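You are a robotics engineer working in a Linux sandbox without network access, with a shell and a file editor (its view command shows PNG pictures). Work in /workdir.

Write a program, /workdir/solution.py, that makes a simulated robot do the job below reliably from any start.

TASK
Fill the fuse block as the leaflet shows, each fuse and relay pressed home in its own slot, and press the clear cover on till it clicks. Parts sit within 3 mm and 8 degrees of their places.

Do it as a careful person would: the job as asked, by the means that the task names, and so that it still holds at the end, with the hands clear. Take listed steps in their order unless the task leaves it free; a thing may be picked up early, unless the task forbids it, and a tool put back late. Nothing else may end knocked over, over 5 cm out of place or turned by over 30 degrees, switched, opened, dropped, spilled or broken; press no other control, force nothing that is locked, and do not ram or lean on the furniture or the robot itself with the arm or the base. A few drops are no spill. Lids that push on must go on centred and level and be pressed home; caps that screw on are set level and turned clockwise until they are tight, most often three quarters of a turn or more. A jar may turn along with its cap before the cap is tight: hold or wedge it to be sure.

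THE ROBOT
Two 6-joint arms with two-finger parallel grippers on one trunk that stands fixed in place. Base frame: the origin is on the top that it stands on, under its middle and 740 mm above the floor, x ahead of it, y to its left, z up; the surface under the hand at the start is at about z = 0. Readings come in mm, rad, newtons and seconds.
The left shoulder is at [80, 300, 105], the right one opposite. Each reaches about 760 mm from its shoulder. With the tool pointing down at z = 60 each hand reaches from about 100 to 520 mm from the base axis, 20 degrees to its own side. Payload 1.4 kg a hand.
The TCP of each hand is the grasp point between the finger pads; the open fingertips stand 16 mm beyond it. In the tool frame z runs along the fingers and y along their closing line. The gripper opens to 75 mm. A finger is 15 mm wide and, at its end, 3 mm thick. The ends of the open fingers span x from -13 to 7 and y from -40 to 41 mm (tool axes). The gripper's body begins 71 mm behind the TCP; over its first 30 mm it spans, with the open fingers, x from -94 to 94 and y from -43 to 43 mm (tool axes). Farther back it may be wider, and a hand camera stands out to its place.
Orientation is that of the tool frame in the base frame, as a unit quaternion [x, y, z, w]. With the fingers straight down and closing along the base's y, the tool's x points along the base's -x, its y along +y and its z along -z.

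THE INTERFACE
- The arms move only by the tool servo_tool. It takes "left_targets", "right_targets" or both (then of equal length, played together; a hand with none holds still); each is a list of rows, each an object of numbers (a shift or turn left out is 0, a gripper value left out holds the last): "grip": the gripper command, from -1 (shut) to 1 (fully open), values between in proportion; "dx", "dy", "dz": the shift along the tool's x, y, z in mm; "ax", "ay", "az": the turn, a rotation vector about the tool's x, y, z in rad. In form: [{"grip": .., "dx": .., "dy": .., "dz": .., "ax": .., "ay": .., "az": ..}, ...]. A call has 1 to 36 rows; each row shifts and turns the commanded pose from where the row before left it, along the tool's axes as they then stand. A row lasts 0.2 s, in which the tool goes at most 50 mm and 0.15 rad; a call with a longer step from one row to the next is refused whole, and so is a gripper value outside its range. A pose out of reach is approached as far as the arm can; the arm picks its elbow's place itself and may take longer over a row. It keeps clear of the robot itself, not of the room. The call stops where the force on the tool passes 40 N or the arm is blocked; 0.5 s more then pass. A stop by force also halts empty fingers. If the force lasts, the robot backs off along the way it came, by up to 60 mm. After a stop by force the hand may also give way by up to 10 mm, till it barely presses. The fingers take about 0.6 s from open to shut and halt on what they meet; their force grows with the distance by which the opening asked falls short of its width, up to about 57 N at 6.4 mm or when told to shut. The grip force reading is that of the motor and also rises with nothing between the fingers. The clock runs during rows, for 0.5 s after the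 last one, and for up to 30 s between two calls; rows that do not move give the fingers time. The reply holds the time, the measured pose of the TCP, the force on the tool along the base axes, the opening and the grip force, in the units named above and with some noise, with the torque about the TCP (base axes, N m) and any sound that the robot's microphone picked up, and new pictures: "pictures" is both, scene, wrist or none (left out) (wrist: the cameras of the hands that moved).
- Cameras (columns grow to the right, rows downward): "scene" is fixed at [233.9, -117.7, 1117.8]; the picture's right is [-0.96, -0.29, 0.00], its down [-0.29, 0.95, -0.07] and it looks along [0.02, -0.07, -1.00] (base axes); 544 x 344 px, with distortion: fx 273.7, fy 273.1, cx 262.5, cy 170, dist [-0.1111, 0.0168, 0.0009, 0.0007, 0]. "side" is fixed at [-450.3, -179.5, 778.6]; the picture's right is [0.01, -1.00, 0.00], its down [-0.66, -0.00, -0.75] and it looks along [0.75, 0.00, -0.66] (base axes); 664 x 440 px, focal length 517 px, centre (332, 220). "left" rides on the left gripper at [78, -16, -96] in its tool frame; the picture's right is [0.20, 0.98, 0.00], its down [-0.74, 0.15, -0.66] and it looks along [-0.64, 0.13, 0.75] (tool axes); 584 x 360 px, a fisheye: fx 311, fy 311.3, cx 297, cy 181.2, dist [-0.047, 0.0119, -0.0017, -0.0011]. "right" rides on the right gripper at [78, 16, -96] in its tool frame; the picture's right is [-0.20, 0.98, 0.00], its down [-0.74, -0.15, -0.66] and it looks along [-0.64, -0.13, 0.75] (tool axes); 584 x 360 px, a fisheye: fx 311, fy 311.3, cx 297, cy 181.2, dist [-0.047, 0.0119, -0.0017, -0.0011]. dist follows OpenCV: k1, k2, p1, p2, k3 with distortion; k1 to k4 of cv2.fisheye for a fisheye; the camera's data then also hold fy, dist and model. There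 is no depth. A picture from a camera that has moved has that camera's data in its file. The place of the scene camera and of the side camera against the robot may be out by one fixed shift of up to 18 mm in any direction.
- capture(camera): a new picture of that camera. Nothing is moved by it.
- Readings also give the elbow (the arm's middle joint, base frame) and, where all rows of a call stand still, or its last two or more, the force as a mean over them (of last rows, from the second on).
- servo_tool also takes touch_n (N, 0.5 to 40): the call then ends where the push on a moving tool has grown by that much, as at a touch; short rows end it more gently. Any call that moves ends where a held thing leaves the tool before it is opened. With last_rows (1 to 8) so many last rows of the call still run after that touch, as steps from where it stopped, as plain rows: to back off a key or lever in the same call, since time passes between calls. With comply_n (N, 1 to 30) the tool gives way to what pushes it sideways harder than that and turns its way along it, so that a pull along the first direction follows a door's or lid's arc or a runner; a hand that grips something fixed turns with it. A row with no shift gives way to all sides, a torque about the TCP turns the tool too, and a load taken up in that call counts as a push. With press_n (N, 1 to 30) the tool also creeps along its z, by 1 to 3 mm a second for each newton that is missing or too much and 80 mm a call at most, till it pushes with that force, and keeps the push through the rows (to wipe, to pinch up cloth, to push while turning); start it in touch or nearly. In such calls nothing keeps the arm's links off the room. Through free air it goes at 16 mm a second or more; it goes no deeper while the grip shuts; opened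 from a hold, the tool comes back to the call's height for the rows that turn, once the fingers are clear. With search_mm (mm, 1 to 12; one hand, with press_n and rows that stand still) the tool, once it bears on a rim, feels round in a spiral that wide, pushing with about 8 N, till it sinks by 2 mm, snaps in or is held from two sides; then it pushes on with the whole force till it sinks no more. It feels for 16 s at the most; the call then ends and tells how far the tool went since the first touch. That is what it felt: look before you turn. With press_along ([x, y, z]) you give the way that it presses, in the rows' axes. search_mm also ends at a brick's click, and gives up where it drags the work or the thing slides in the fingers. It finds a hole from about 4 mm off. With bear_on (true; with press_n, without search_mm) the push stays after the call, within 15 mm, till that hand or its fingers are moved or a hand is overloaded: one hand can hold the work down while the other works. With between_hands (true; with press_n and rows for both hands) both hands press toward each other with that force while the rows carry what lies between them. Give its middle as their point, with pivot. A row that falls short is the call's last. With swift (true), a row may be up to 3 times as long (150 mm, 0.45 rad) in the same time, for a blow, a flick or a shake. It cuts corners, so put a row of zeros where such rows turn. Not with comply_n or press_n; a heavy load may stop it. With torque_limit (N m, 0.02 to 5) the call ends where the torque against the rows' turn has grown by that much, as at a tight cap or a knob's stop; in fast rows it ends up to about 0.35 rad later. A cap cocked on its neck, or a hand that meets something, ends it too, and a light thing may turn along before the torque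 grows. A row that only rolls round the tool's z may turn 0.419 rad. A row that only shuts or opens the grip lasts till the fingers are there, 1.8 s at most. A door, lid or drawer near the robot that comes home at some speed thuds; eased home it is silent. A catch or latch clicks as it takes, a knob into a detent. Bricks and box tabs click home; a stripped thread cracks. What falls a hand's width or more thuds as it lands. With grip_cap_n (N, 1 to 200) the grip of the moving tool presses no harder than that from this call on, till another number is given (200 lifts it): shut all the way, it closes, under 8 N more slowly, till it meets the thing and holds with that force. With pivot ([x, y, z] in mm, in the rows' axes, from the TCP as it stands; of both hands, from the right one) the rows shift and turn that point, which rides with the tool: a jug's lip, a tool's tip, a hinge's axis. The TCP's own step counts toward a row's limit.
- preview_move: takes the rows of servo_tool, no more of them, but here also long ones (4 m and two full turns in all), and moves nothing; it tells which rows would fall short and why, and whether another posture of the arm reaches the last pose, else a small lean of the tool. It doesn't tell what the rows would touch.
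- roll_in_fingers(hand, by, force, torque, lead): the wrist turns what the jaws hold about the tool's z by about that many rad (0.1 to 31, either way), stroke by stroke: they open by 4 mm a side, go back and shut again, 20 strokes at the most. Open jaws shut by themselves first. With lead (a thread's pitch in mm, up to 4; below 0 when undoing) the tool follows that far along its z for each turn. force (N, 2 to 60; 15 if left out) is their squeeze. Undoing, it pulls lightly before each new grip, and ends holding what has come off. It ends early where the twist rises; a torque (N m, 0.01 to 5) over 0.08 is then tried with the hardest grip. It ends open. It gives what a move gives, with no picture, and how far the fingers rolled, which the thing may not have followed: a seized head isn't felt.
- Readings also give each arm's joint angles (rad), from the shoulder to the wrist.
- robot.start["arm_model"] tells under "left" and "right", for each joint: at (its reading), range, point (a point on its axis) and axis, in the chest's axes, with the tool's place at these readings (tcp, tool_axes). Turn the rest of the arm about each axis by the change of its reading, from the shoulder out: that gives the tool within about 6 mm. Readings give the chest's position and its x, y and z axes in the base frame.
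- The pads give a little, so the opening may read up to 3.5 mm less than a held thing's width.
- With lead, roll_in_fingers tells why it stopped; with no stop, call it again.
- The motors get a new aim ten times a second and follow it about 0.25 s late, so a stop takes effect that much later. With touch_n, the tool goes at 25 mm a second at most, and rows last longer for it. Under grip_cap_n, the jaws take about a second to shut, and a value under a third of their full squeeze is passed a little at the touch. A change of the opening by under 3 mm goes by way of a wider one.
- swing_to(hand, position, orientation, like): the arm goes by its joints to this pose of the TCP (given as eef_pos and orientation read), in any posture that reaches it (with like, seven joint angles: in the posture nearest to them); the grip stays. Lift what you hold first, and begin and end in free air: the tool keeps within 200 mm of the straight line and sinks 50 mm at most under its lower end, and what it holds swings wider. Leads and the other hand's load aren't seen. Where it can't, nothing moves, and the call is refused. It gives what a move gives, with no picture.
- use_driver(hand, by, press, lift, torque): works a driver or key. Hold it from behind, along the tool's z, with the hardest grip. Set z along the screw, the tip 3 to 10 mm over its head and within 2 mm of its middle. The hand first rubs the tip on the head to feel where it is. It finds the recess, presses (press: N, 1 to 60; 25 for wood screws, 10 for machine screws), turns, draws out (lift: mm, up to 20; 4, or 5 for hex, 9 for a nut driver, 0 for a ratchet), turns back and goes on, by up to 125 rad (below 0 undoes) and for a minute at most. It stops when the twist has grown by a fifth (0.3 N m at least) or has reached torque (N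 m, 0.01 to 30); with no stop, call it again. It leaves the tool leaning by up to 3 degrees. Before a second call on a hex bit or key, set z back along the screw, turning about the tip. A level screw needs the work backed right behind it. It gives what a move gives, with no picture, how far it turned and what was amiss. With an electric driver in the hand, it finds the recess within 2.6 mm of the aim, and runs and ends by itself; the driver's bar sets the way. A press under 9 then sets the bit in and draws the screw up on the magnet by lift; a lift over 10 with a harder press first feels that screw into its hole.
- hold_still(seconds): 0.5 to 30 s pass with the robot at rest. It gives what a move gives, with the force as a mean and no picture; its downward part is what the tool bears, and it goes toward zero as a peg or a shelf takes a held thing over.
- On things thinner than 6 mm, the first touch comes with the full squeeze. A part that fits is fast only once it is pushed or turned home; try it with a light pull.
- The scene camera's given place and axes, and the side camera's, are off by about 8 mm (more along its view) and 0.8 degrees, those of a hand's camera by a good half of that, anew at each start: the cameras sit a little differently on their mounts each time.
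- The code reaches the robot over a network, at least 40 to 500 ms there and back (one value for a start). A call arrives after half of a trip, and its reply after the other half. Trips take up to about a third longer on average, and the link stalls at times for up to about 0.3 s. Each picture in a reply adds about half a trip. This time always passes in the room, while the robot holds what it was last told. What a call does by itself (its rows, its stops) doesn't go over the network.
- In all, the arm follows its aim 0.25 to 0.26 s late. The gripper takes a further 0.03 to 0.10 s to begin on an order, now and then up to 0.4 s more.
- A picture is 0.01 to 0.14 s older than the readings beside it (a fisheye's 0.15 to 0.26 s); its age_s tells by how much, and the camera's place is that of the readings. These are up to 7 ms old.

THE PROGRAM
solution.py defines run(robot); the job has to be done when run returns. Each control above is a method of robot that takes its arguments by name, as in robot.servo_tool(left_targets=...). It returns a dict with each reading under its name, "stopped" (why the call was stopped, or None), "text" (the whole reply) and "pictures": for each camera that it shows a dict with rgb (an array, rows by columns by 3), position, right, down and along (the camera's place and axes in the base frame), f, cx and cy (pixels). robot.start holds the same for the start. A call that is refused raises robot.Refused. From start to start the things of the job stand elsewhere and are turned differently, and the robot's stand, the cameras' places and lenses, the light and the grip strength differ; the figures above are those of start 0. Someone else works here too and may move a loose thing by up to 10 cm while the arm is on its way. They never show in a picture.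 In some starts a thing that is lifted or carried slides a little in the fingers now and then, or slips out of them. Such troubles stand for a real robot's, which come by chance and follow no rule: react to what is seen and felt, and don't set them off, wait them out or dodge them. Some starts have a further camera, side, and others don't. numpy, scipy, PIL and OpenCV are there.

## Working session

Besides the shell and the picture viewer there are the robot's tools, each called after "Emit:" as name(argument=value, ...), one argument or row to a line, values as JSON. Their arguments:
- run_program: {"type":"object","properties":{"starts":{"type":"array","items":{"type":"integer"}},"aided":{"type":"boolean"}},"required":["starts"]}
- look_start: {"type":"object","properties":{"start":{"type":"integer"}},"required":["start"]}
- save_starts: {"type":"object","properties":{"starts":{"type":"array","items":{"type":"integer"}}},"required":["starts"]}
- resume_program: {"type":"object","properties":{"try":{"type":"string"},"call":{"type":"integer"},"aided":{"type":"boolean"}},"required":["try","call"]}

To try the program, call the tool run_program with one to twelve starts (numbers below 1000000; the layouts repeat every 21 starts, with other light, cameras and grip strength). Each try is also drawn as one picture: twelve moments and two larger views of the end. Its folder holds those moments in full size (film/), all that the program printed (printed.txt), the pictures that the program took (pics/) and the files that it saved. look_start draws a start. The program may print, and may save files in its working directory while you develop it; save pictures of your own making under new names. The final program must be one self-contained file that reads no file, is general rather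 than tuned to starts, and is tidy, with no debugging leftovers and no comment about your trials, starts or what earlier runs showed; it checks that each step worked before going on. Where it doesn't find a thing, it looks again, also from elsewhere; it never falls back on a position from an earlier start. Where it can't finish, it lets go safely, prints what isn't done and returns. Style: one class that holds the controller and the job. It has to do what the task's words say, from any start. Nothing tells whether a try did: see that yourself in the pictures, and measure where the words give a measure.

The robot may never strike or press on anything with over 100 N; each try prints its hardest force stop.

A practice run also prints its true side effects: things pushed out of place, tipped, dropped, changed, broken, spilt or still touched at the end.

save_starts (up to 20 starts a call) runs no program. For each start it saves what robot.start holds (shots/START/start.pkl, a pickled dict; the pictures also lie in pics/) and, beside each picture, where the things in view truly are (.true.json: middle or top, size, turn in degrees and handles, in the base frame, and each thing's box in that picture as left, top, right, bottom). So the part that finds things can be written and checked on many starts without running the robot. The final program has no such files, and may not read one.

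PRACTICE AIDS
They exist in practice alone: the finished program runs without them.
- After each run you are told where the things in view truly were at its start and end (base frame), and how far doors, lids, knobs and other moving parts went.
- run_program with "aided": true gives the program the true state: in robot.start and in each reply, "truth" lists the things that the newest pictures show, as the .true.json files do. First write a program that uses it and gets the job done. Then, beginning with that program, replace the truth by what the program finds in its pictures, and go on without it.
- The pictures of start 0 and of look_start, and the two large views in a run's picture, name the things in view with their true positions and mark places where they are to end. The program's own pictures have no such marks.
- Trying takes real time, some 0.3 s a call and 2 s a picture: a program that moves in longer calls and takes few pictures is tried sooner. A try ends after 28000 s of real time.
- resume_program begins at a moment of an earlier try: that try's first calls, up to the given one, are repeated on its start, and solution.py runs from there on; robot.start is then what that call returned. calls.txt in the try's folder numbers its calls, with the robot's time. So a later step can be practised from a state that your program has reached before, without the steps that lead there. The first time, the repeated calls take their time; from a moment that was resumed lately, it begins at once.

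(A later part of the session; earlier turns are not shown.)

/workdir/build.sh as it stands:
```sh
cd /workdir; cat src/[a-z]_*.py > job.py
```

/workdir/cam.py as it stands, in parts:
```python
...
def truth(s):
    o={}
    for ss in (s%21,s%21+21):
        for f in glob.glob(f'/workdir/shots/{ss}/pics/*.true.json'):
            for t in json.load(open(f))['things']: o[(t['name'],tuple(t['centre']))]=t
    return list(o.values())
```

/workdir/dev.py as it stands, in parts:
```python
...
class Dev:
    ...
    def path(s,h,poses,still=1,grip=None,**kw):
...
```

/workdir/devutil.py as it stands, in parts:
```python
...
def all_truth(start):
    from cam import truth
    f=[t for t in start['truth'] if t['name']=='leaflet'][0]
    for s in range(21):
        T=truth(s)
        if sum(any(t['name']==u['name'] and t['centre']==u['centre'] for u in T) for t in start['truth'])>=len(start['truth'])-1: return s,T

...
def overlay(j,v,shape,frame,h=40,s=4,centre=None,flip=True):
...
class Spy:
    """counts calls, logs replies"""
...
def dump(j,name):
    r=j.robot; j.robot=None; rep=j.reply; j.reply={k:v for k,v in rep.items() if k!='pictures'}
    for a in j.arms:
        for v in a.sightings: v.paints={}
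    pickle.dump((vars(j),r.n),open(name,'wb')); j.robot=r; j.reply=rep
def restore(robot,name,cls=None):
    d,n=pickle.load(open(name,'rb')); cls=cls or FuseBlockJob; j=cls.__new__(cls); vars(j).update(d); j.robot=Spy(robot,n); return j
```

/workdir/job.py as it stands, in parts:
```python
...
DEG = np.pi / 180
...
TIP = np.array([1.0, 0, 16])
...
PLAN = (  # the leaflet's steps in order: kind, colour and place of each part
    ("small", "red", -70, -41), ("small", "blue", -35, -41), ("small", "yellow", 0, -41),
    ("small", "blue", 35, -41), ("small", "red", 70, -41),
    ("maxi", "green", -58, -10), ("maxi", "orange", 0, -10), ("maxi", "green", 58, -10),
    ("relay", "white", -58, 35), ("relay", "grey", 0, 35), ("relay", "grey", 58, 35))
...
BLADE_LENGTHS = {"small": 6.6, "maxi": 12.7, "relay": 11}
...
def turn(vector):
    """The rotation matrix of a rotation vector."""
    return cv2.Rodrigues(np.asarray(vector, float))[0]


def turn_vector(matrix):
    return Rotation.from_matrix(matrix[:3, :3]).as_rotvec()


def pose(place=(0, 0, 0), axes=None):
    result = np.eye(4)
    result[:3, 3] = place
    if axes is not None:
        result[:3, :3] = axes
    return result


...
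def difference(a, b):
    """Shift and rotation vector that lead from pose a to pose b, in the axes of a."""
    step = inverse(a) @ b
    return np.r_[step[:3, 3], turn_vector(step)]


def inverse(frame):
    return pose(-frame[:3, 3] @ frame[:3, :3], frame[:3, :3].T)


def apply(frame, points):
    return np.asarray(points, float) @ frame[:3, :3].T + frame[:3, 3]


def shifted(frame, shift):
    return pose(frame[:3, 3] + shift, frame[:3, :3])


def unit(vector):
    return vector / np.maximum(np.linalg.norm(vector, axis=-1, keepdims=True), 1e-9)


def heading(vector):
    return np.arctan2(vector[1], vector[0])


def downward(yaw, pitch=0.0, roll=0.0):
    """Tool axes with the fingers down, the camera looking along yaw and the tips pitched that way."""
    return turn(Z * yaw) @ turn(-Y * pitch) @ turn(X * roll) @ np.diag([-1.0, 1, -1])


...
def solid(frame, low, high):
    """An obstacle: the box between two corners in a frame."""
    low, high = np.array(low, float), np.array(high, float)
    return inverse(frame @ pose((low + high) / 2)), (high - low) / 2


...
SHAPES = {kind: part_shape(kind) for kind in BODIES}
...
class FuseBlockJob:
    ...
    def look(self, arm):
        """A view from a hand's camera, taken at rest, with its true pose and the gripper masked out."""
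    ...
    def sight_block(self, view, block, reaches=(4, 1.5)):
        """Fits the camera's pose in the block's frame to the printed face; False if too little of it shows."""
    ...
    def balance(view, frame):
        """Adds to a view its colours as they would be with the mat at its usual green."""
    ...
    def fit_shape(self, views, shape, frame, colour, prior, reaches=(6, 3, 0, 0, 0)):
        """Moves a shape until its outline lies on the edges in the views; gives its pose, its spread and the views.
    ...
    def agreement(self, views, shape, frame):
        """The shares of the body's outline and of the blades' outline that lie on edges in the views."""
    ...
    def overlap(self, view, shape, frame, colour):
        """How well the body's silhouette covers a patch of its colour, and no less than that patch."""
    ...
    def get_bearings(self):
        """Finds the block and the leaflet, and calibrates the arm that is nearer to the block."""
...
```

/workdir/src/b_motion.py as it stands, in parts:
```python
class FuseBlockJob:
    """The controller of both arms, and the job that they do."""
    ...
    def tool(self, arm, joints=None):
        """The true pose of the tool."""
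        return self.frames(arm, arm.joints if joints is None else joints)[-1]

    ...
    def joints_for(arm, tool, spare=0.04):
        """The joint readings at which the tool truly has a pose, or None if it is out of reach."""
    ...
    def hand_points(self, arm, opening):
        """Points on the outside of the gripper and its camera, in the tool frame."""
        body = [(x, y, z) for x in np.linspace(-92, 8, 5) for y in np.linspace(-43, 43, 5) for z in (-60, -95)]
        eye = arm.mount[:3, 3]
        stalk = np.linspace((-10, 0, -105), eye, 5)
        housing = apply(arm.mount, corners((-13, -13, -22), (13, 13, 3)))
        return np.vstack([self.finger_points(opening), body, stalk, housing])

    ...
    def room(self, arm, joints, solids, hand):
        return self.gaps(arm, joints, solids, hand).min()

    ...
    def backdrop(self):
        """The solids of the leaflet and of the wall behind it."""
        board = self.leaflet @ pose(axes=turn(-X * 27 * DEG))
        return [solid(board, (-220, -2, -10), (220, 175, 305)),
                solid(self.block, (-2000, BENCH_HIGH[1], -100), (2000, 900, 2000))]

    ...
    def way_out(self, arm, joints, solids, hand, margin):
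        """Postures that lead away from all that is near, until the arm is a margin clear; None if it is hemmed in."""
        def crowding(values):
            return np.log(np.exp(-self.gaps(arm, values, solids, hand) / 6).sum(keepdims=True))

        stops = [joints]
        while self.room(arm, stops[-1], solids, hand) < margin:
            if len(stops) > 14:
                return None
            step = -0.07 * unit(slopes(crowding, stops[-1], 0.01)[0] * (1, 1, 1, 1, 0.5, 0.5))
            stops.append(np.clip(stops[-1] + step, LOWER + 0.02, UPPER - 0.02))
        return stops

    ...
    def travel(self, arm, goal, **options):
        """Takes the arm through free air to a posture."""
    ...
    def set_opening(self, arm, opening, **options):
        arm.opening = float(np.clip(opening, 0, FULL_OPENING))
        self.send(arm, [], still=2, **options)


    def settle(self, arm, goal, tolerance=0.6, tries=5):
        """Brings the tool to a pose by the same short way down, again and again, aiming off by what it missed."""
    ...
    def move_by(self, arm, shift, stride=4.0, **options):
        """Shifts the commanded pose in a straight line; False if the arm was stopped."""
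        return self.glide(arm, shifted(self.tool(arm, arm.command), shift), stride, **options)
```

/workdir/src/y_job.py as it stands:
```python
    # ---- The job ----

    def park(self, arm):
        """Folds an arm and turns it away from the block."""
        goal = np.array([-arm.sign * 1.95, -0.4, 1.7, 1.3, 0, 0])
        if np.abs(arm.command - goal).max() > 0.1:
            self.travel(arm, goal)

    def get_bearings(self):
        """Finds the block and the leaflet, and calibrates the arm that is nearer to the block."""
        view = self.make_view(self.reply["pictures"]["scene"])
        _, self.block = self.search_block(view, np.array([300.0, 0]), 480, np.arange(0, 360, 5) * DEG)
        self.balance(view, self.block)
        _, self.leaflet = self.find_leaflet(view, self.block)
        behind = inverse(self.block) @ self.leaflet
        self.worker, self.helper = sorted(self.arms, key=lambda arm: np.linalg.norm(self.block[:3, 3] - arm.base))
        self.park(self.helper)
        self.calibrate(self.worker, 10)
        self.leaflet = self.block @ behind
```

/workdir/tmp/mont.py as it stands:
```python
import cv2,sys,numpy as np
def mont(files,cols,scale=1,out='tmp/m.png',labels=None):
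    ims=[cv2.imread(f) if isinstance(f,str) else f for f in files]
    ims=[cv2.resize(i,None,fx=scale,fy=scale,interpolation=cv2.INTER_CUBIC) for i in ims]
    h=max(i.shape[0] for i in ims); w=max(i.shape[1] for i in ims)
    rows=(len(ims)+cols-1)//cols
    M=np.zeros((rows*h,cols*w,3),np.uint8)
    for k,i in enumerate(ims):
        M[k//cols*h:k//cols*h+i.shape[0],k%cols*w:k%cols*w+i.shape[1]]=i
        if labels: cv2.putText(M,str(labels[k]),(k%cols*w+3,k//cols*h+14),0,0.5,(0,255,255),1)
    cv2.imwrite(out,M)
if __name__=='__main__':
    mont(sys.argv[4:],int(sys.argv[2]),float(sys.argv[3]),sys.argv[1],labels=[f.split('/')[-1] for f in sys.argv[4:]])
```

View /workdir/tmp/m.png

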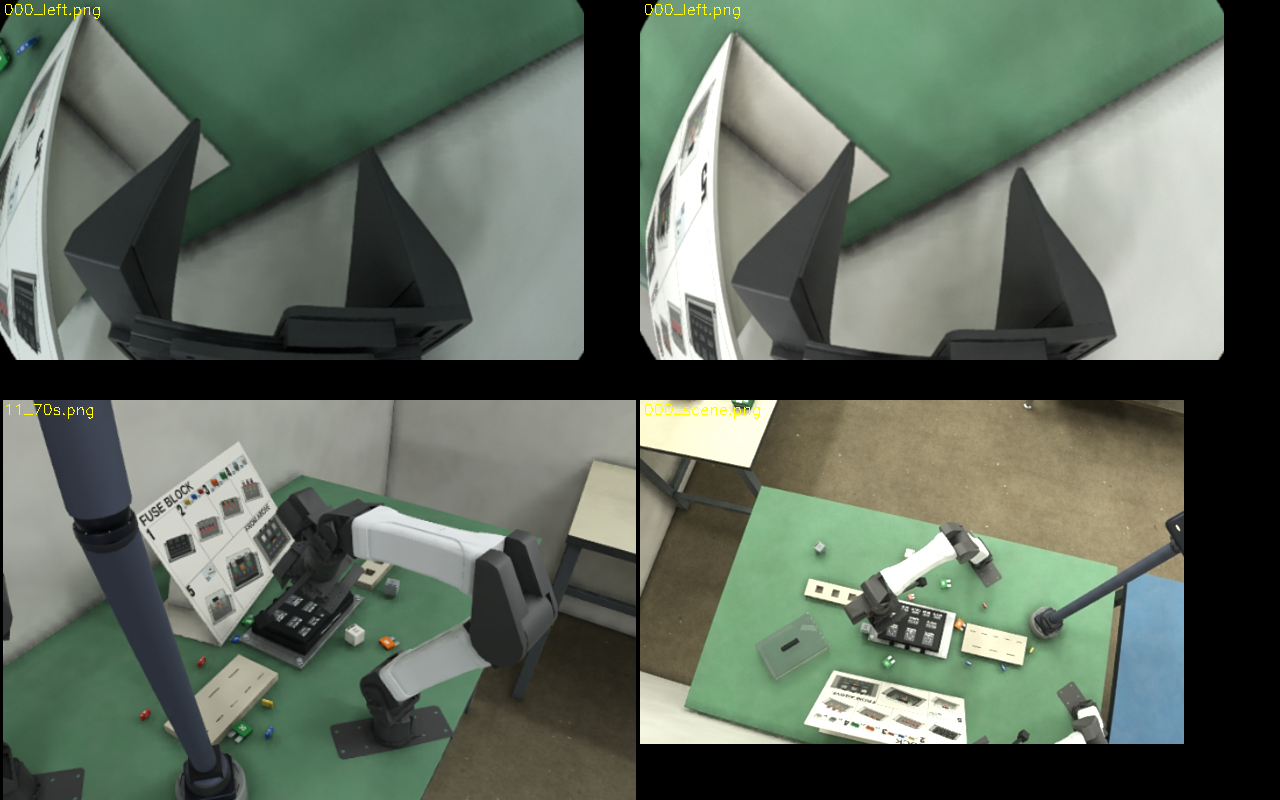

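```bash
cd /workdir && python3 - <<'EOF'
s=open('src/b_motion.py').read()
s=s.replace("if len(stops) > 14:","if len(stops) > 20:").replace("step = -0.07 * unit","step = -0.05 * unit")
open('src/b_motion.py','w').write(s)
s=open('src/y_job.py').read()
s=s.replace('''    def park(self, arm):''','''    def draw_in(self, arm):
        """Shuts a hand and draws it straight in toward its shoulder, out of any nook that it starts in."""
        self.set_opening(arm, 0)
        outward = (self.tool(arm, arm.command)[:3, 3] - arm.base) * (1, 1, 0)
        self.move_by(arm, -unit(outward) * np.clip(np.linalg.norm(outward) - 210, 0, 120), 20)

    def park(self, arm):''')
s=s.replace("        self.park(self.helper)\n","        self.draw_in(self.helper)\n        self.park(self.helper)\n")
open('src/y_job.py','w').write(s)
EOF
sh build.sh; cat > tmp/t_park.py <<'EOF'
import sys; sys.path[:0]=['/workdir']
from devutil import *
from cam import truth
R=pickle.load(open('tmp/bl.pkl','rb'))
for s in range(21):
    st=pickle.load(open(f'shots/{s}/start.pkl','rb')); j=FuseBlockJob(Record(start=st)); j.block,j.leaflet=R[s]; o=[]; t0=time.time()
    L=[t for t in truth(s) if t['name']=='leaflet'][0]; F=pose((*L['centre'][:2],0),turn(Z*L['yaw']*DEG))@pose((0,-96.5,0))
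    TS=[solid(F@pose(axes=turn(-X*27*DEG)),(-210,-1,0),(210,3,298))]
    a=j.arms[0 if s==14 else 1]; h=j.hand_points(a,0); P=[a.command]
    def send(arm,path,**k):
        for q in path: P.extend(np.linspace(P[-1],q,3)); arm.command=q
        return True
    j.send=send; j.width=lambda a:0
    j.draw_in(a); n=len(P); j.park(a)
    g=[round(j.room(a,q,TS,h)) for q in P]; w=[round(j.room(a,q,j.backdrop()[1:],h)) for q in P]
    print(s,j.tool(a,P[0])[:3,3].round(),'leaf',g[0],min(g[:n]),min(g[n:]),'wall',w[0],min(w[:n]),min(w[n:]),len(P)//3,round(time.time()-t0,1))
EOF
python3 tmp/t_park.py
```

```text
0 [304. 297. 176.] leaf 34 34 56 wall 19 19 36 45 0.3
1 [395. 297. 113.] leaf 107 60 60 wall 107 60 60 23 0.1
2 [395. 296. 113.] leaf 106 59 59 wall 106 59 59 22 0.1
3 [296. 244. 125.] leaf 36 36 63 wall 32 32 44 39 0.5
4 [296. 243. 121.] leaf 47 47 50 wall 24 24 36 50 0.4
5 [394. 297. 113.] leaf 105 58 58 wall 105 58 58 22 0.1
6 [297. 244. 123.] leaf 68 66 57 wall 41 41 42 35 0.7
7 [296. 243. 125.] leaf 22 22 52 wall 38 38 53 35 0.4
8 [296. 244. 127.] leaf 19 19 48 wall 52 52 42 42 0.5
9 [295. 244. 138.] leaf 26 26 42 wall 28 28 44 44 0.4
10 [386. 221. 119.] leaf 29 26 52 wall -9 -9 35 54 0.5
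11 [296. 244. 133.] leaf 48 48 45 wall 64 64 43 55 0.4
12 [396. 297. 115.] leaf 105 58 58 wall 105 58 58 23 0.1
13 [293. 244. 145.] leaf 74 67 64 wall 19 19 34 60 0.7
14 [ 395. -297.  119.] leaf 101 59 59 wall 101 59 59 22 0.1
15 [386. 221. 122.] leaf 26 24 63 wall -14 -14 46 55 0.5
16 [391. 297. 113.] leaf 103 56 56 wall 103 56 56 23 0.1
17 [303. 297. 175.] leaf 65 59 59 wall 33 33 38 24 0.2
18 [397. 296. 112.] leaf 106 59 59 wall 106 59 59 23 0.1
19 [394. 297. 111.] leaf 106 58 58 wall 106 58 58 23 0.1
20 [297. 243. 116.] leaf 66 65 38 wall -3 -3 14 60 0.8
```

```bash
cd /workdir && cat > exp.py <<'EOF'
import sys; sys.path.insert(0,'/workdir')
from devutil import *
from mont import mont
class Exp(FuseBlockJob):
    def begin(j,robot):
        j.out=open('out.txt','w'); j.ims=[]; j.labs=[]; j.robot.log=[]
        j.reply=dict(j.reply); 
    def p(j,*a): print(*[round(x,2) if isinstance(x,float) else x for x in a],file=j.out,flush=True)
    def pic(j,v,shape,frame,lab,h=60,s=2.6):
        j.ims.append(overlay(j,v,shape,frame,h,s)); j.labs.append(lab); mont(j.ims,4,1,'m.png',j.labs)
    def raw(j,v,centre,lab,h=60,s=2.6):
        j.pic(v,SHAPES['small'],pose((0,0,-900)),lab,h,s) if centre is None else None
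    def guess(j,k):
        t=j.T[k]; hold=[u for u in j.T if u['name']=='fuse holder'][0]
        TB=pose((*hold['centre'][:2],44),turn(Z*hold['yaw']*DEG))@pose((270,0,0))
        colour,kind=t['name'].split()[:2]; kind={'cube':'relay'}.get(kind,kind); shape=SHAPES[kind]
        R=turn(Z*t['yaw']*DEG)@turn(X*t['tilt']*DEG); cm=np.array((0,0,(shape.size[2]-BLADE_LENGTHS[kind])/2))
        return Record(kind=kind,colour=colour,shape=shape,frame=j.block@inverse(TB)@pose(np.array(t['centre'])-R@cm,R))
    def see(j,a):
        v=j.look(a); j.balance(v,j.block); return v
    def snap(j,part,v,R=12,flips=True):
        f=part.frame; best=None
        for F in ([f,pose(apply(f,part.shape.middle))@pose(axes=turn(Z*np.pi))@pose(-apply(f,part.shape.middle))@f] if flips else [f]):
            g=max([shifted(F,(dx,dy,0)) for dx in np.arange(-R,R+1,2) for dy in np.arange(-R,R+1,2)],key=lambda g:j.overlap(v,part.shape,g,part.colour))
            g,_,_=j.fit_shape([v],part.shape,g,part.colour,lambda h,f=g: np.r_[(h[2,:3]-f[2,:3])/0.01,(h[2,3]-f[2,3])/1])
            sc=np.dot(j.agreement([v],part.shape,g),(1,.5))
            if best is None or sc>best[0]: best=(sc,g)
        part.frame=best[1]; return best[0]
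    def state(j,a,lab=''):
        r=j.reply; j.p(lab,'t',round(r['t'],1),'tip',apply(inverse(j.block)@j.tool(a),TIP),'cmd',apply(inverse(j.block)@j.tool(a,a.command),TIP),'F',np.array(r[a.name+'_ft_force']),'w',r[a.name+'_width'],r[a.name+'_gripper_force'],r['stopped'],[l for l in r['text'].split('\n') if not l.startswith(('left_','right_','t:','chest'))])
    def mark(j,name='state.pkl'):
        a=j.worker; j.send(a,[],still=1); keep={k:vars(j).pop(k) for k in ('out','ims','labs')}; dump(j,name); vars(j).update(keep); j.p('MARK',name,j.robot.n); j.send(a,[],still=1)
def fresh(robot):
    j=Exp(Spy(robot)); j.begin(robot); s,T=all_truth(robot.start); j.T=T
    c=[t for t in T if 'cover' in t['name']][0]; j.cover=pose([*c['centre'][:2],0],turn(Z*c['yaw']*DEG))
    j.get_bearings(); return j
def again(robot,name):
    j=restore(robot,name,Exp); j.begin(robot); return j
EOF
cat > e1.py <<'EOF'
from exp import *
def pick_standing(j,k,depth,opening):
    a=j.worker; part=j.guess(k); S=part.shape
    j.set_opening(a,opening)
    def grasp(part,sign):
        top=apply(part.frame,(0,0,S.size[2])); R=downward(heading(part.frame[:,1]*sign))
        return pose(top-depth*Z-R@TIP,R)
    sign=min((1,-1),key=lambda s:abs(q[5]) if (q:=j.joints_for(a,grasp(part,s))) is not None else 9)
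    g=grasp(part,sign); q=j.joints_for(a,g); side=-np.sign(q[5])*70*DEG
    views=[]
    for yaw in (side,0):
        j.travel(a,j.joints_for(a,shifted(g@pose(axes=turn(Z*yaw)),(depth+25)*Z)),still=1); views.append(j.see(a))
        if len(views)==1: j.p('snap',j.snap(part,views[0],flips=False)); j.pic(views[0],S,part.frame,'first'); g=grasp(part,sign)
    f=part.frame; part.frame,cov,vs=j.fit_shape(views,S,f,part.colour,lambda h: np.r_[(h[2,:3]-f[2,:3])/0.05,(h[2,3]-f[2,3])/5])
    j.p('fit',part.frame[:3,3],part.frame[2,:3],np.sqrt(np.diag(cov)),j.agreement(vs,S,part.frame),vs[0].centre-views[0].centre)
    for v in vs: j.pic(v,S,part.frame,'both')
    g=grasp(part,sign); j.settle(a,shifted(g,(depth+2)*Z),0.8); j.move_by(a,-(depth+2)*Z,still=1); j.p('miss',difference(g,j.tool(a)))
    v=j.see(a); j.pic(v,S,part.frame,'around')
    j.set_opening(a,0); j.state(a,'shut'); part.held=inverse(j.tool(a))@part.frame
    j.move_by(a,45*Z,10,still=1); j.state(a,'lifted'); fit_held(j,a,part,j.see(a),'lifted',2,0.1)
    return part
def fit_held(j,a,part,v,lab,loose=0.3,twist=0.01):
    S=part.shape; tool=j.tool(a); h0=part.held
    def prior(f):
        h=inverse(tool)@f; m=apply(h,S.middle); m0=apply(h0,S.middle)
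        return np.r_[m[1]/0.7,(m[0]-m0[0])/loose,(m[2]-m0[2])/min(loose,0.5),turn_vector(h[:3,:3]@h0[:3,:3].T)/twist]
    f,cov,_=j.fit_shape([v],S,tool@h0,part.colour,prior); part.held=inverse(tool)@f
    j.p(lab,'held moved',apply(part.held,S.middle)-apply(h0,S.middle),turn_vector(part.held[:3,:3]@h0[:3,:3].T)/DEG,'mid',apply(part.held,S.middle),j.agreement([v],S,f)); j.pic(v,S,f,lab)
def align(j,part,slot,gap=3):
    a=j.worker; _,_,x,y=PLAN[slot]; L=BLADE_LENGTHS[part.kind]; block=j.block
    def goal(block,h,flip): return block@pose((x,y,L+h),turn(Z*flip*np.pi))@inverse(part.held)
    flip=min((0,1),key=lambda f:abs(q[5]) if (q:=j.joints_for(a,goal(block,0,f))) is not None else 9); part.flip=flip
    a.load=apply(part.held,part.shape.corners)
    j.travel(a,j.joints_for(a,goal(block,30,flip)),still=1); j.p('joints',a.joints/DEG)
    for h in (30,gap+1,gap):
        if h<30: j.settle(a,goal(block,h,flip),0.4); j.send(a,[],still=1)
        v=j.see(a); ok=j.sight_block(v,block)
        if ok: block=v.pose@inverse(v.in_block)
        fit_held(j,a,part,v,'h%d'%h); tips=inverse(block)@j.tool(a)@part.held@pose((0,0,-L),turn(Z*flip*np.pi))
        j.p(ok,'block',difference(j.block,block)*(1,1,1,57,57,57),'tips',tips[:3,3]-(x,y,0),turn_vector(tips)/DEG)
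    part.block=block; part.slot=slot
def where(j,part,lab):
    a=j.worker; _,_,x,y=PLAN[part.slot]; f=inverse(part.block)@j.tool(a)@part.held@pose(axes=turn(Z*part.flip*np.pi)); r=j.reply
    c=inverse(part.block)@j.tool(a,a.command)@part.held
    j.p(lab,'at',f[:3,3]-(x,y,0),turn_vector(f)/DEG,'cmd',c[:3,3]-(x,y,0),'F',np.array(r[a.name+'_ft_force']),'w',r[a.name+'_width'],r['stopped'],[l for l in r['text'].split('\n') if not l.startswith(('left_','right_','t:','chest'))])
EOF
cat > solution.py <<'EOF'
import sys; sys.path.insert(0,'/workdir')
from e1 import *
def run(robot):
    j=fresh(robot); j.mark('s0.pkl'); a=j.worker
    part=j.part=pick_standing(j,2,9,34); j.mark('s1.pkl')
    align(j,part,2); j.mark('s2.pkl')
    for k in range(12):
        j.move_by(a,-2*Z,1,still=2); where(j,part,'down')
        if k in (2,5,11): j.pic(j.see(a),part.shape,j.tool(a)@part.held,'down%d'%k)
EOF
```

```text
(no output)
```

Emit:
run_program(
  starts=[10],
  aided=true,
)

```text
start 10: the program ran to its end; ended at 145 s after 72 calls; force stops 0; side effects: fb small is still touched; picture: runs/015_start10/film.png
truly, at the start (base frame, mm): red small fuse middle [175.0, 104.0, 10.0], turned -43.0 degrees; blue small fuse middle [375.0, -5.0, 10.0], turned -67.0 degrees; yellow small fuse middle [156.0, -106.0, 10.0], turned -125.0 degrees; blue small fuse middle [93.0, -99.0, 10.0], turned -39.0 degrees; red small fuse middle [283.0, 1.0, 10.0], turned 143.0 degrees; green maxi fuse middle [387.0, -65.0, 5.0], turned -149.0 degrees; orange maxi fuse middle [264.0, -371.0, 5.0], turned -163.0 degrees; green maxi fuse middle [111.0, -51.0, 5.0], turned 40.0 degrees; white cube relay middle [281.0, -301.0, 19.0], turned 118.0 degrees; grey cube relay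 middle [574.0, -218.0, 19.0], turned -126.0 degrees; grey cube relay middle [417.0, -430.0, 19.0], turned -123.0 degrees; clear fuse cover middle [645.0, -380.0, 33.0], turned 131.0 degrees; relay holder middle [534.0, -442.0, 9.0], turned -45.0 degrees; leaflet middle [564.0, -21.0, 133.0], turned -45.0 degrees; fuse holder middle [180.0, -32.0, 9.0], turned -45.0 degrees
truly, at the end (base frame, mm): red small fuse middle [175.0, 104.0, 10.0], turned -43.0 degrees; blue small fuse middle [375.0, -5.0, 10.0], turned -67.0 degrees; yellow small fuse middle [344.0, -251.0, 53.0], turned 136.0 degrees; blue small fuse middle [93.0, -99.0, 10.0], turned -39.0 degrees; red small fuse middle [283.0, 1.0, 10.0], turned 143.0 degrees; green maxi fuse middle [387.0, -65.0, 5.0], turned -149.0 degrees; orange maxi fuse middle [264.0, -371.0, 5.0], turned -163.0 degrees; green maxi fuse middle [111.0, -51.0, 5.0], turned 40.0 degrees; white cube relay middle [281.0, -301.0, 19.0], turned 118.0 degrees; grey cube relay middle [574.0, -218.0, 19.0], turned -126.0 degrees; grey cube relay middle [417.0, -430.0, 19.0], turned -123.0 degrees; clear fuse cover middle [645.0, -380.0, 33.0], turned 131.0 degrees; relay holder middle [534.0, -442.0, 9.0], turned -45.0 degrees; fuse holder middle [180.0, -32.0, 9.0], turned -45.0 degrees; leaflet middle [564.0, -21.0, 133.0], turned -45.0 degrees
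```

```bash
cd /workdir; cat runs/015_start10/out.txt; cat runs/015_start10/printed.txt
```

```text
MARK s0.pkl 26
snap 0.89
fit [165.29 -99.78   5.14] [ 0.   -0.03  1.  ] [0.19 0.47 0.97 0.01 0.02 0.01] (np.float64(0.8902970922815254), np.float64(0.30574541357788576)) [-1.16  0.24]
miss [ 0.63  0.06  0.13 -0.    0.    0.  ]
shut t 91.8 tip [-236.02  -75.05  -35.79] cmd [-235.55  -76.56  -36.39] F [-1.2  1.8  0.3] w 17.5 59.0 None ["right joints allow a turn about the tool's z of: [3.665, -0.698]"]
lifted t 93.7 tip [-234.52  -76.95    5.95] cmd [-235.53  -76.59    8.6 ] F [-0.3 -0.1 -1.9] w 17.5 59.3 None ["right joints allow a turn about the tool's z of: [3.665, -0.698]"]
lifted held moved [-0.31 -0.02 -0.01] [1.2  0.64 1.34] mid [-0.45 -0.11 12.86] (np.float64(0.7450446565087286), np.float64(0.637425001072032))
MARK s1.pkl 40
joints [ 14.77  16.08  92.15  75.79   0.51 -33.11]
h30 held moved [-0.02 -0.02 -0.01] [-0.04 -0.05  0.08] mid [-0.46 -0.13 12.86] (np.float64(0.833990673860535), np.float64(0.6857142857142857))
True block [-0.13 -0.28  0.09 -0.01 -0.07 -0.1 ] tips [ 0.32  1.03 31.83] [ 0.33 -0.11  0.01]
h4 held moved [0.02 0.04 0.03] [-0.07 -0.06  0.1 ] mid [-0.44 -0.09 12.88] (np.float64(0.7938485607504845), np.float64(0.34454488583973475))
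True block [-0.26 -0.13 -0.13 -0.13  0.1   0.06] tips [0.12 0.13 3.55] [ 0.17 -0.09 -0.26]
h3 held moved [-0.01  0.01  0.01] [-0.   -0.06  0.02] mid [-0.45 -0.08 12.89] (np.float64(0.8545376279080908), np.float64(0.41434819027781483))
True block [-0.16 -0.53 -0.26 -0.19  0.12  0.03] tips [-0.48  0.46  3.47] [ 0.    0.05 -0.17]
MARK s2.pkl 56
down at [-0.33  0.63  8.54] [ 0.07  0.01 -0.11] cmd [ 0.9  -1.2   6.77] F [-0.5 -0.1  0.7] w 17.5 None ["right joints allow a turn about the tool's z of: [2.793, -1.396]"]
down at [-0.18  0.58  6.55] [ 0.09 -0.03 -0.12] cmd [ 0.89 -1.23  4.77] F [0.6 0.9 1.9] w 17.5 None ["right joints allow a turn about the tool's z of: [2.793, -1.396]"]
down at [-0.74 -0.32  4.24] [-0.05  0.06 -0.12] cmd [ 0.87 -1.26  2.77] F [0.3 1.2 1.8] w 17.5 None ["right joints allow a turn about the tool's z of: [2.793, -1.396]"]
down at [-0.72 -0.15  4.16] [-0.02  0.07 -0.12] cmd [ 0.85 -1.29  0.77] F [0.5 0.4 2.1] w 17.5 None ["right joints allow a turn about the tool's z of: [2.793, -1.396]"]
down at [-0.43 -0.28  3.96] [ 0.    0.07 -0.19] cmd [ 0.84 -1.32 -1.23] F [0.8 0.3 2.5] w 17.5 None ["right joints allow a turn about the tool's z of: [2.793, -1.396]"]
down at [-0.35 -0.19  3.87] [ 0.09  0.01 -0.19] cmd [ 0.82 -1.35 -3.24] F [1.4 1.6 4.4] w 17.5 None ["right joints allow a turn about the tool's z of: [2.793, -1.396]"]
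down at [-0.22 -0.33  3.48] [ 0.06 -0.03 -0.18] cmd [ 0.8  -1.38 -5.24] F [2.9 0.6 6.6] w 17.5 None ["right joints allow a turn about the tool's z of: [2.793, -1.396]"]
down at [ 0.04 -0.59  3.47] [ 0.33 -0.32 -0.17] cmd [ 0.78 -1.41 -7.24] F [1.8 0.  7. ] w 17.5 None ["right joints allow a turn about the tool's z of: [2.793, -1.396]"]
down at [ 0.31 -0.74  3.35] [ 0.3  -0.41 -0.18] cmd [ 0.77 -1.44 -9.24] F [2.3 0.8 8.7] w 17.5 None ["right joints allow a turn about the tool's z of: [2.793, -1.396]"]
down at [ 0.39 -0.71  3.45] [ 0.31 -0.44 -0.17] cmd [  0.75  -1.47 -11.24] F [ 2.9  1.4 10.8] w 17.5 None ["right joints allow a turn about the tool's z of: [2.793, -1.396]"]
down at [ 0.57 -1.01  3.46] [ 0.66 -0.75 -0.17] cmd [  0.73  -1.5  -13.25] F [ 1.5  0.7 10.6] w 17.5 None ["right joints allow a turn about the tool's z of: [2.793, -1.396]"]
down at [ 0.89 -0.94  3.46] [ 0.69 -0.85 -0.17] cmd [  0.71  -1.53 -15.25] F [ 2.5  1.2 12.1] w 17.5 None ["right joints allow a turn about the tool's z of: [2.793, -1.396]"]
```

View /workdir/runs/015_start10/m.png

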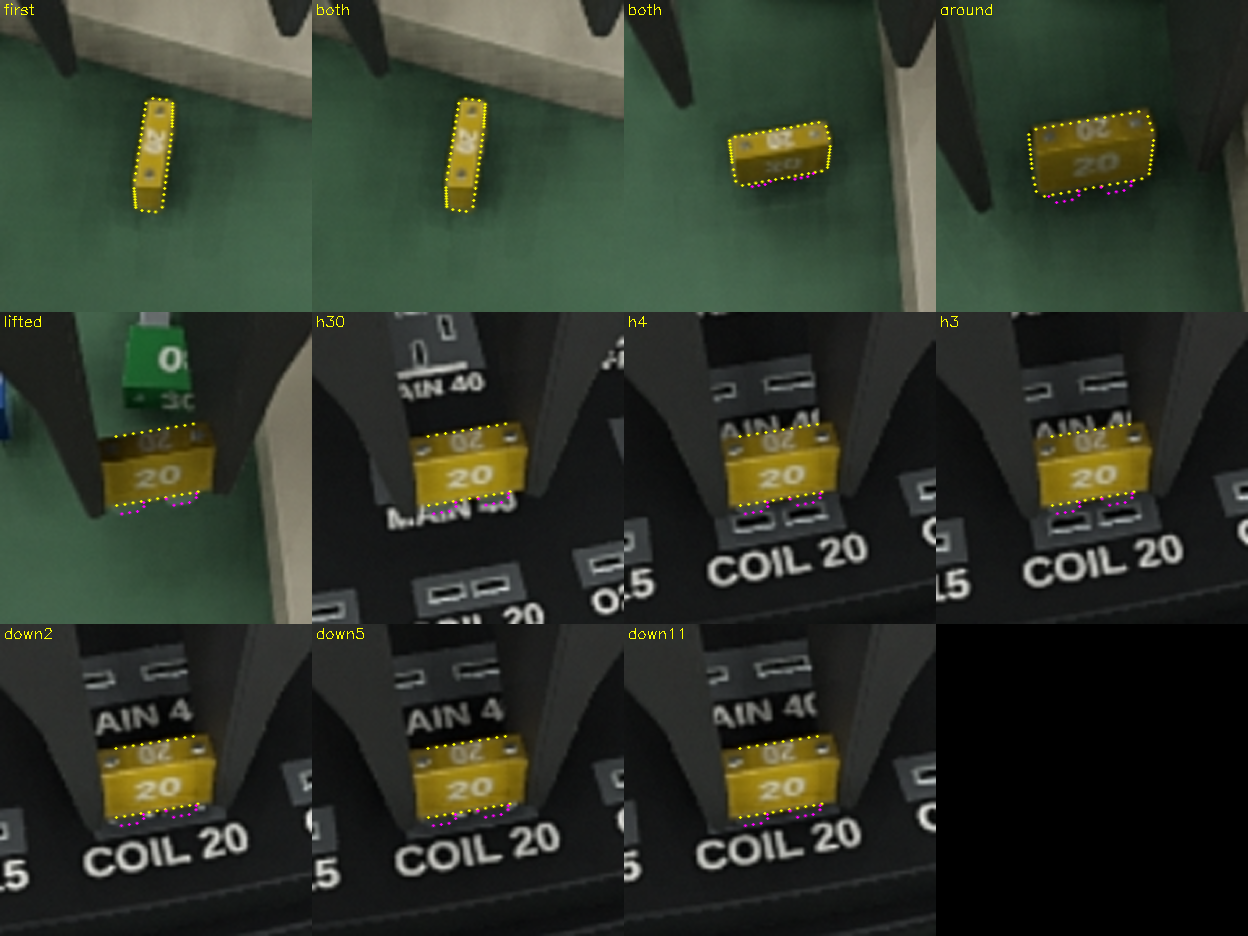

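```bash
cd /workdir && sed -i "s/if not l.startswith(('left_','right_','t:','chest'))/if not l.startswith(('left_','right_','t:','chest','right joints','left joints'))/" exp.py e1.py && cat > solution.py <<'EOF'
import sys; sys.path.insert(0,'/workdir')
from e1 import *
def run(robot):
    j=again(robot,'/workdir/runs/015_start10/s2.pkl'); a=j.worker; part=j.part
    j.move_by(a,-7*Z,1,still=2); where(j,part,'down'); j.pic(j.see(a),part.shape,j.tool(a)@part.held,'touch',30,5)
    for f in (10,20,30):
        j.send(a,[],still=10,press_n=f); where(j,part,'press%d'%f); j.pic(j.see(a),part.shape,j.tool(a)@part.held,'press%d'%f,30,5); where(j,part,'after')
EOF
```

```text
(no output)
```

Emit:
resume_program(
  try="015_start10",
  call=56,
  aided=true,
)

```text
start 10: the program ran to its end; ended at 137 s after 8 calls; force stops 0; side effects: fb small is still touched; picture: runs/016_start10/film.png
truly, at the start (base frame, mm): red small fuse middle [175.0, 104.0, 10.0], turned -43.0 degrees; blue small fuse middle [375.0, -5.0, 10.0], turned -67.0 degrees; yellow small fuse middle [156.0, -106.0, 10.0], turned -125.0 degrees; blue small fuse middle [93.0, -99.0, 10.0], turned -39.0 degrees; red small fuse middle [283.0, 1.0, 10.0], turned 143.0 degrees; green maxi fuse middle [387.0, -65.0, 5.0], turned -149.0 degrees; orange maxi fuse middle [264.0, -371.0, 5.0], turned -163.0 degrees; green maxi fuse middle [111.0, -51.0, 5.0], turned 40.0 degrees; white cube relay middle [281.0, -301.0, 19.0], turned 118.0 degrees; grey cube relay middle [574.0, -218.0, 19.0], turned -126.0 degrees; grey cube relay middle [417.0, -430.0, 19.0], turned -123.0 degrees; clear fuse cover middle [645.0, -380.0, 33.0], turned 131.0 degrees; relay holder middle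 [534.0, -442.0, 9.0], turned -45.0 degrees; leaflet middle [564.0, -21.0, 133.0], turned -45.0 degrees; fuse holder middle [180.0, -32.0, 9.0], turned -45.0 degrees
truly, at the end (base frame, mm): red small fuse middle [175.0, 104.0, 10.0], turned -43.0 degrees; blue small fuse middle [375.0, -5.0, 10.0], turned -67.0 degrees; yellow small fuse middle [345.0, -248.0, 47.0], turned 135.0 degrees; blue small fuse middle [93.0, -99.0, 10.0], turned -39.0 degrees; red small fuse middle [283.0, 1.0, 10.0], turned 143.0 degrees; green maxi fuse middle [387.0, -65.0, 5.0], turned -149.0 degrees; orange maxi fuse middle [264.0, -371.0, 5.0], turned -163.0 degrees; green maxi fuse middle [111.0, -51.0, 5.0], turned 40.0 degrees; white cube relay middle [281.0, -301.0, 19.0], turned 118.0 degrees; grey cube relay middle [574.0, -218.0, 19.0], turned -126.0 degrees; grey cube relay middle [417.0, -430.0, 19.0], turned -123.0 degrees; clear fuse cover middle [645.0, -380.0, 33.0], turned 131.0 degrees; relay holder middle [534.0, -442.0, 9.0], turned -45.0 degrees; fuse holder middle [180.0, -32.0, 9.0], turned -45.0 degrees; leaflet middle [564.0, -21.0, 133.0], turned -45.0 degrees
```

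```bash
cd /workdir; d=$(ls -d runs/* | tail -1); echo $d; cat $d/out.txt; cat $d/printed.txt; cp $d/m.png tmp/m.png
```

```text
runs/016_start10
down at [-0.63  0.14  4.09] [-0.    0.05 -0.16] cmd [ 0.91 -1.18  1.77] F [0.5 0.6 2.1] w 17.7 None []
press10 at [ 0.42  1.75 -1.44] [ 0.99 -0.49 -0.19] cmd [ 0.91 -1.18  1.77] F [2.7 3.2 8.7] w 17.7 None ['heard: snap']
after at [ 0.42  1.75 -1.44] [ 0.99 -0.49 -0.19] cmd [ 0.91 -1.18  1.77] F [2.  1.5 9.3] w 17.7 None []
press20 at [ 0.64  1.95 -3.21] [ 1.96 -1.11 -0.31] cmd [ 0.91 -1.18  1.77] F [ 3.1  1.7 19.9] w 17.7 None []
after at [ 0.64  1.95 -3.21] [ 1.96 -1.11 -0.31] cmd [ 0.91 -1.18  1.77] F [ 3.2  1.9 21.1] w 17.7 None []
press30 at [-0.42 -0.29 -7.13] [ 2.29 -1.43 -0.54] cmd [ 0.91 -1.18  1.77] F [ 0.9  3.4 28.8] w 17.7 None []
after at [-0.43 -0.26 -7.13] [ 2.3  -1.43 -0.54] cmd [ 0.91 -1.18  1.77] F [ 0.3  1.1 29.4] w 17.7 None []
```

View /workdir/tmp/m.png

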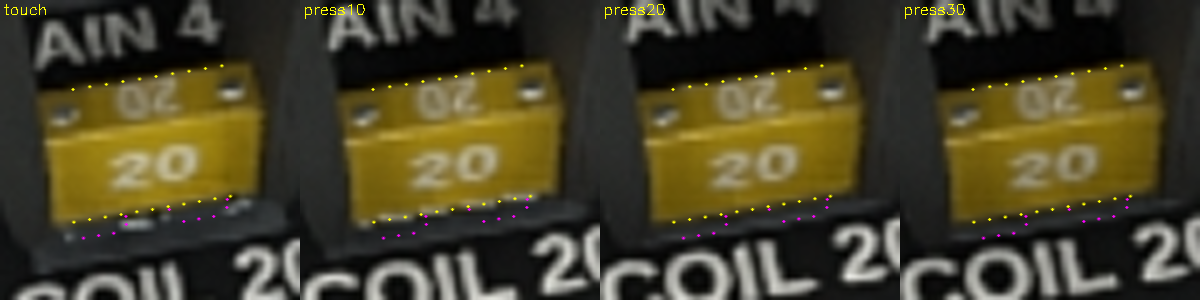

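```bash
cd /workdir
cat >> e1.py <<'EOF'
def slot_goal(j,part,d):
    _,_,x,y=PLAN[part.slot]; return part.block@pose(np.array((x,y,BLADE_LENGTHS[part.kind]))+d,turn(Z*part.flip*np.pi))@inverse(part.held)
def seen(j,part,lab,pic=False):
    a=j.worker; _,_,x,y=PLAN[part.slot]; r=j.reply; heard=[l for l in r['text'].split('\n') if 'heard' in l]; v=j.see(a)
    ok=j.sight_block(v,part.block); block=v.pose@inverse(v.in_block) if ok else part.block
    f=inverse(block)@j.tool(a)@part.held@pose((0,0,-BLADE_LENGTHS[part.kind]),turn(Z*part.flip*np.pi))
    j.p(lab,ok,'tips',f[:3,3]-(x,y,0),turn_vector(f)/DEG,'F',np.array(j.reply[a.name+'_ft_force']),heard)
    if pic: j.pic(v,part.shape,j.tool(a)@part.held,lab,30,5)
    return v,block
def feel(j,part,side=4):
    a=j.worker; L=BLADE_LENGTHS[part.kind]; S=part.shape
    j.settle(a,slot_goal(j,part,(0,side,2)),1); j.move_by(a,-5.5*Z,1,still=1)
    v,block=seen(j,part,'felt',True); tool=j.tool(a); h0=part.held
    def prior(f):
        h=inverse(tool)@f; m=apply(h,S.middle); m0=apply(h0,S.middle)
        return np.r_[(m-m0)/5,apply(inverse(block)@f,(0,0,-L))[2]/0.05,turn_vector(h[:3,:3]@h0[:3,:3].T)/0.01]
    f=tool@h0; sight=unit(apply(f,S.middle)-v.pose[:3,3]); f=shifted(f,-sight*apply(inverse(block)@f,(0,0,-L))[2]/sight[2])
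    f,cov,_=j.fit_shape([v],S,f,part.colour,prior); part.held=inverse(tool)@f
    j.p('felt moved',apply(part.held,S.middle)-apply(h0,S.middle),j.agreement([v],S,f)); j.pic(v,S,f,'felt',30,5)
    j.move_by(a,9*Z,3)
EOF
cat > solution.py <<'EOF'
import sys; sys.path.insert(0,'/workdir')
from e1 import *
def run(robot):
    j=again(robot,'/workdir/runs/015_start10/s2.pkl'); a=j.worker; part=j.part
    feel(j,part); j.mark('s3.pkl')
    for d in ((0,-2),(0,2),(0,-1.3),(0,1.3),(2.2,0),(-2.2,0),(1.3,0),(-1.3,0),(0,-0.7),(0,0.7),(0,0)):
        j.settle(a,slot_goal(j,part,(*d,1.5)),0.35); seen(j,part,'above %s'%(d,))
        j.move_by(a,-6*Z,1,still=1); seen(j,part,'   down',d in((0,0),(0,2),(0,-2),(0,1.3),(0,-1.3),(2.2,0)))
        j.move_by(a,12*Z,3)
EOF
```

```text
(no output)
```

Emit:
resume_program(
  try="015_start10",
  call=56,
)

```text
start 10: the program ran to its end; ended at 279 s after 95 calls; force stops 0; side effects: fb small is still touched; picture: runs/017_start10/film.png
truly, at the start (base frame, mm): red small fuse middle [175.0, 104.0, 10.0], turned -43.0 degrees; blue small fuse middle [375.0, -5.0, 10.0], turned -67.0 degrees; yellow small fuse middle [156.0, -106.0, 10.0], turned -125.0 degrees; blue small fuse middle [93.0, -99.0, 10.0], turned -39.0 degrees; red small fuse middle [283.0, 1.0, 10.0], turned 143.0 degrees; green maxi fuse middle [387.0, -65.0, 5.0], turned -149.0 degrees; orange maxi fuse middle [264.0, -371.0, 5.0], turned -163.0 degrees; green maxi fuse middle [111.0, -51.0, 5.0], turned 40.0 degrees; white cube relay middle [281.0, -301.0, 19.0], turned 118.0 degrees; grey cube relay middle [574.0, -218.0, 19.0], turned -126.0 degrees; grey cube relay middle [417.0, -430.0, 19.0], turned -123.0 degrees; clear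 fuse cover middle [645.0, -380.0, 33.0], turned 131.0 degrees; relay holder middle [534.0, -442.0, 9.0], turned -45.0 degrees; leaflet middle [564.0, -21.0, 133.0], turned -45.0 degrees; fuse holder middle [180.0, -32.0, 9.0], turned -45.0 degrees
truly, at the end (base frame, mm): red small fuse middle [175.0, 104.0, 10.0], turned -43.0 degrees; blue small fuse middle [375.0, -5.0, 10.0], turned -67.0 degrees; yellow small fuse middle [346.0, -247.0, 57.0], turned 136.0 degrees; blue small fuse middle [93.0, -99.0, 10.0], turned -39.0 degrees; red small fuse middle [283.0, 1.0, 10.0], turned 143.0 degrees; green maxi fuse middle [387.0, -65.0, 5.0], turned -149.0 degrees; orange maxi fuse middle [264.0, -371.0, 5.0], turned -163.0 degrees; green maxi fuse middle [111.0, -51.0, 5.0], turned 40.0 degrees; white cube relay middle [281.0, -301.0, 19.0], turned 118.0 degrees; grey cube relay middle [574.0, -218.0, 19.0], turned -126.0 degrees; grey cube relay middle [417.0, -430.0, 19.0], turned -123.0 degrees; clear fuse cover middle [645.0, -380.0, 33.0], turned 131.0 degrees; relay holder middle [534.0, -442.0, 9.0], turned -45.0 degrees; fuse holder middle [180.0, -32.0, 9.0], turned -45.0 degrees; leaflet middle [564.0, -21.0, 133.0], turned -45.0 degrees; pin holder middle [-336.0, 647.0, 10.0], turned -45.0 degrees
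```

```bash
cd /workdir; cat > last.sh <<'EOF'
cd /workdir; d=$(ls -d runs/* | tail -1); echo $d; cat $d/out.txt; tail -n 12 $d/printed.txt; cp $d/m.png tmp/m.png 2>/dev/null; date
EOF
sh last.sh
```

```text
runs/017_start10
felt True tips [-0.52  3.59 -2.43] [-0.03  0.15 -0.07] F [0.4 0.8 0.5] []
felt moved [ 1.56  0.29 -2.4 ] (np.float64(0.7951574451445292), np.float64(0.383903654252312))
MARK s3.pkl 61
above (0, -2) True tips [-1.7  -2.05  0.7 ] [-0.07  0.27  0.06] F [-0.8  1.2  0.2] []
   down True tips [-0.77 -1.85 -0.26] [-0.03  0.27  0.08] F [3.3 0.4 3.9] []
above (0, 2) True tips [0.06 1.88 1.23] [-0.22 -0.01  0.37] F [-0.2 -0.7  1.6] []
   down True tips [ 0.57  1.89 -0.23] [-0.17 -0.07  0.35] F [1.1 0.3 3.7] []
above (0, -1.3) True tips [-0.05  0.24  2.66] [ 0.23 -0.    0.19] F [0.1 0.6 0.9] []
   down True tips [-0.26  0.12 -0.62] [ 0.4  -0.03  0.13] F [2.1 0.4 4.1] []
above (0, 1.3) True tips [-0.32  1.87  1.92] [0.02 0.08 0.3 ] F [0.9 0.9 1.8] []
   down True tips [-0.83  0.17 -0.73] [-0.25  0.1   0.24] F [2.3 0.4 6.2] []
above (2.2, 0) False tips [ 2.11 -0.27  1.71] [ 0.04 -0.08  0.05] F [0.1 0.1 0.8] []
   down False tips [ 1.78  0.43 -1.67] [0.27 0.04 0.15] F [1.3 1.2 4.1] []
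above (-2.2, 0) True tips [-1.78 -0.74  1.43] [-0.19 -0.16  0.12] F [0.  0.  0.6] []
   down True tips [-1.33  0.17 -1.29] [-0.05 -0.22  0.04] F [2.6 0.8 4.1] []
above (1.3, 0) False tips [1.19 0.06 1.26] [ 0.12  0.18 -0.02] F [-0.5  1.   1.3] []
   down False tips [ 1.67  0.55 -0.7 ] [ 0.18  0.13 -0.03] F [1.5 0.1 3.7] []
above (-1.3, 0) True tips [-2.8   0.03  1.47] [-0.15  0.23  0.19] F [1.4 1.  0.5] []
   down True tips [-2.46  0.31 -0.34] [0.   0.13 0.17] F [ 1.8 -0.2  3.5] []
above (0, -0.7) True tips [-1.23 -0.74  1.32] [-0.09  0.17  0.23] F [-0.3  0.3  0.5] []
   down True tips [-1.08  0.12 -0.51] [0.23 0.15 0.21] F [1.7 1.2 2.6] []
above (0, 0.7) True tips [-1.05  2.32  1.42] [ 0.05 -0.02  0.29] F [-0.2  0.1  0.8] []
   down True tips [-0.69  0.13 -0.52] [-0.26 -0.11  0.27] F [1.6 0.3 4.3] []
above (0, 0) True tips [-0.73  0.28  1.52] [-0.18 -0.    0.23] F [0.1 0.1 0.6] []
   down True tips [-0.77  0.13 -0.53] [-0.18 -0.04  0.18] F [1.8 0.7 3.9] []
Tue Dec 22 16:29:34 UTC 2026
```

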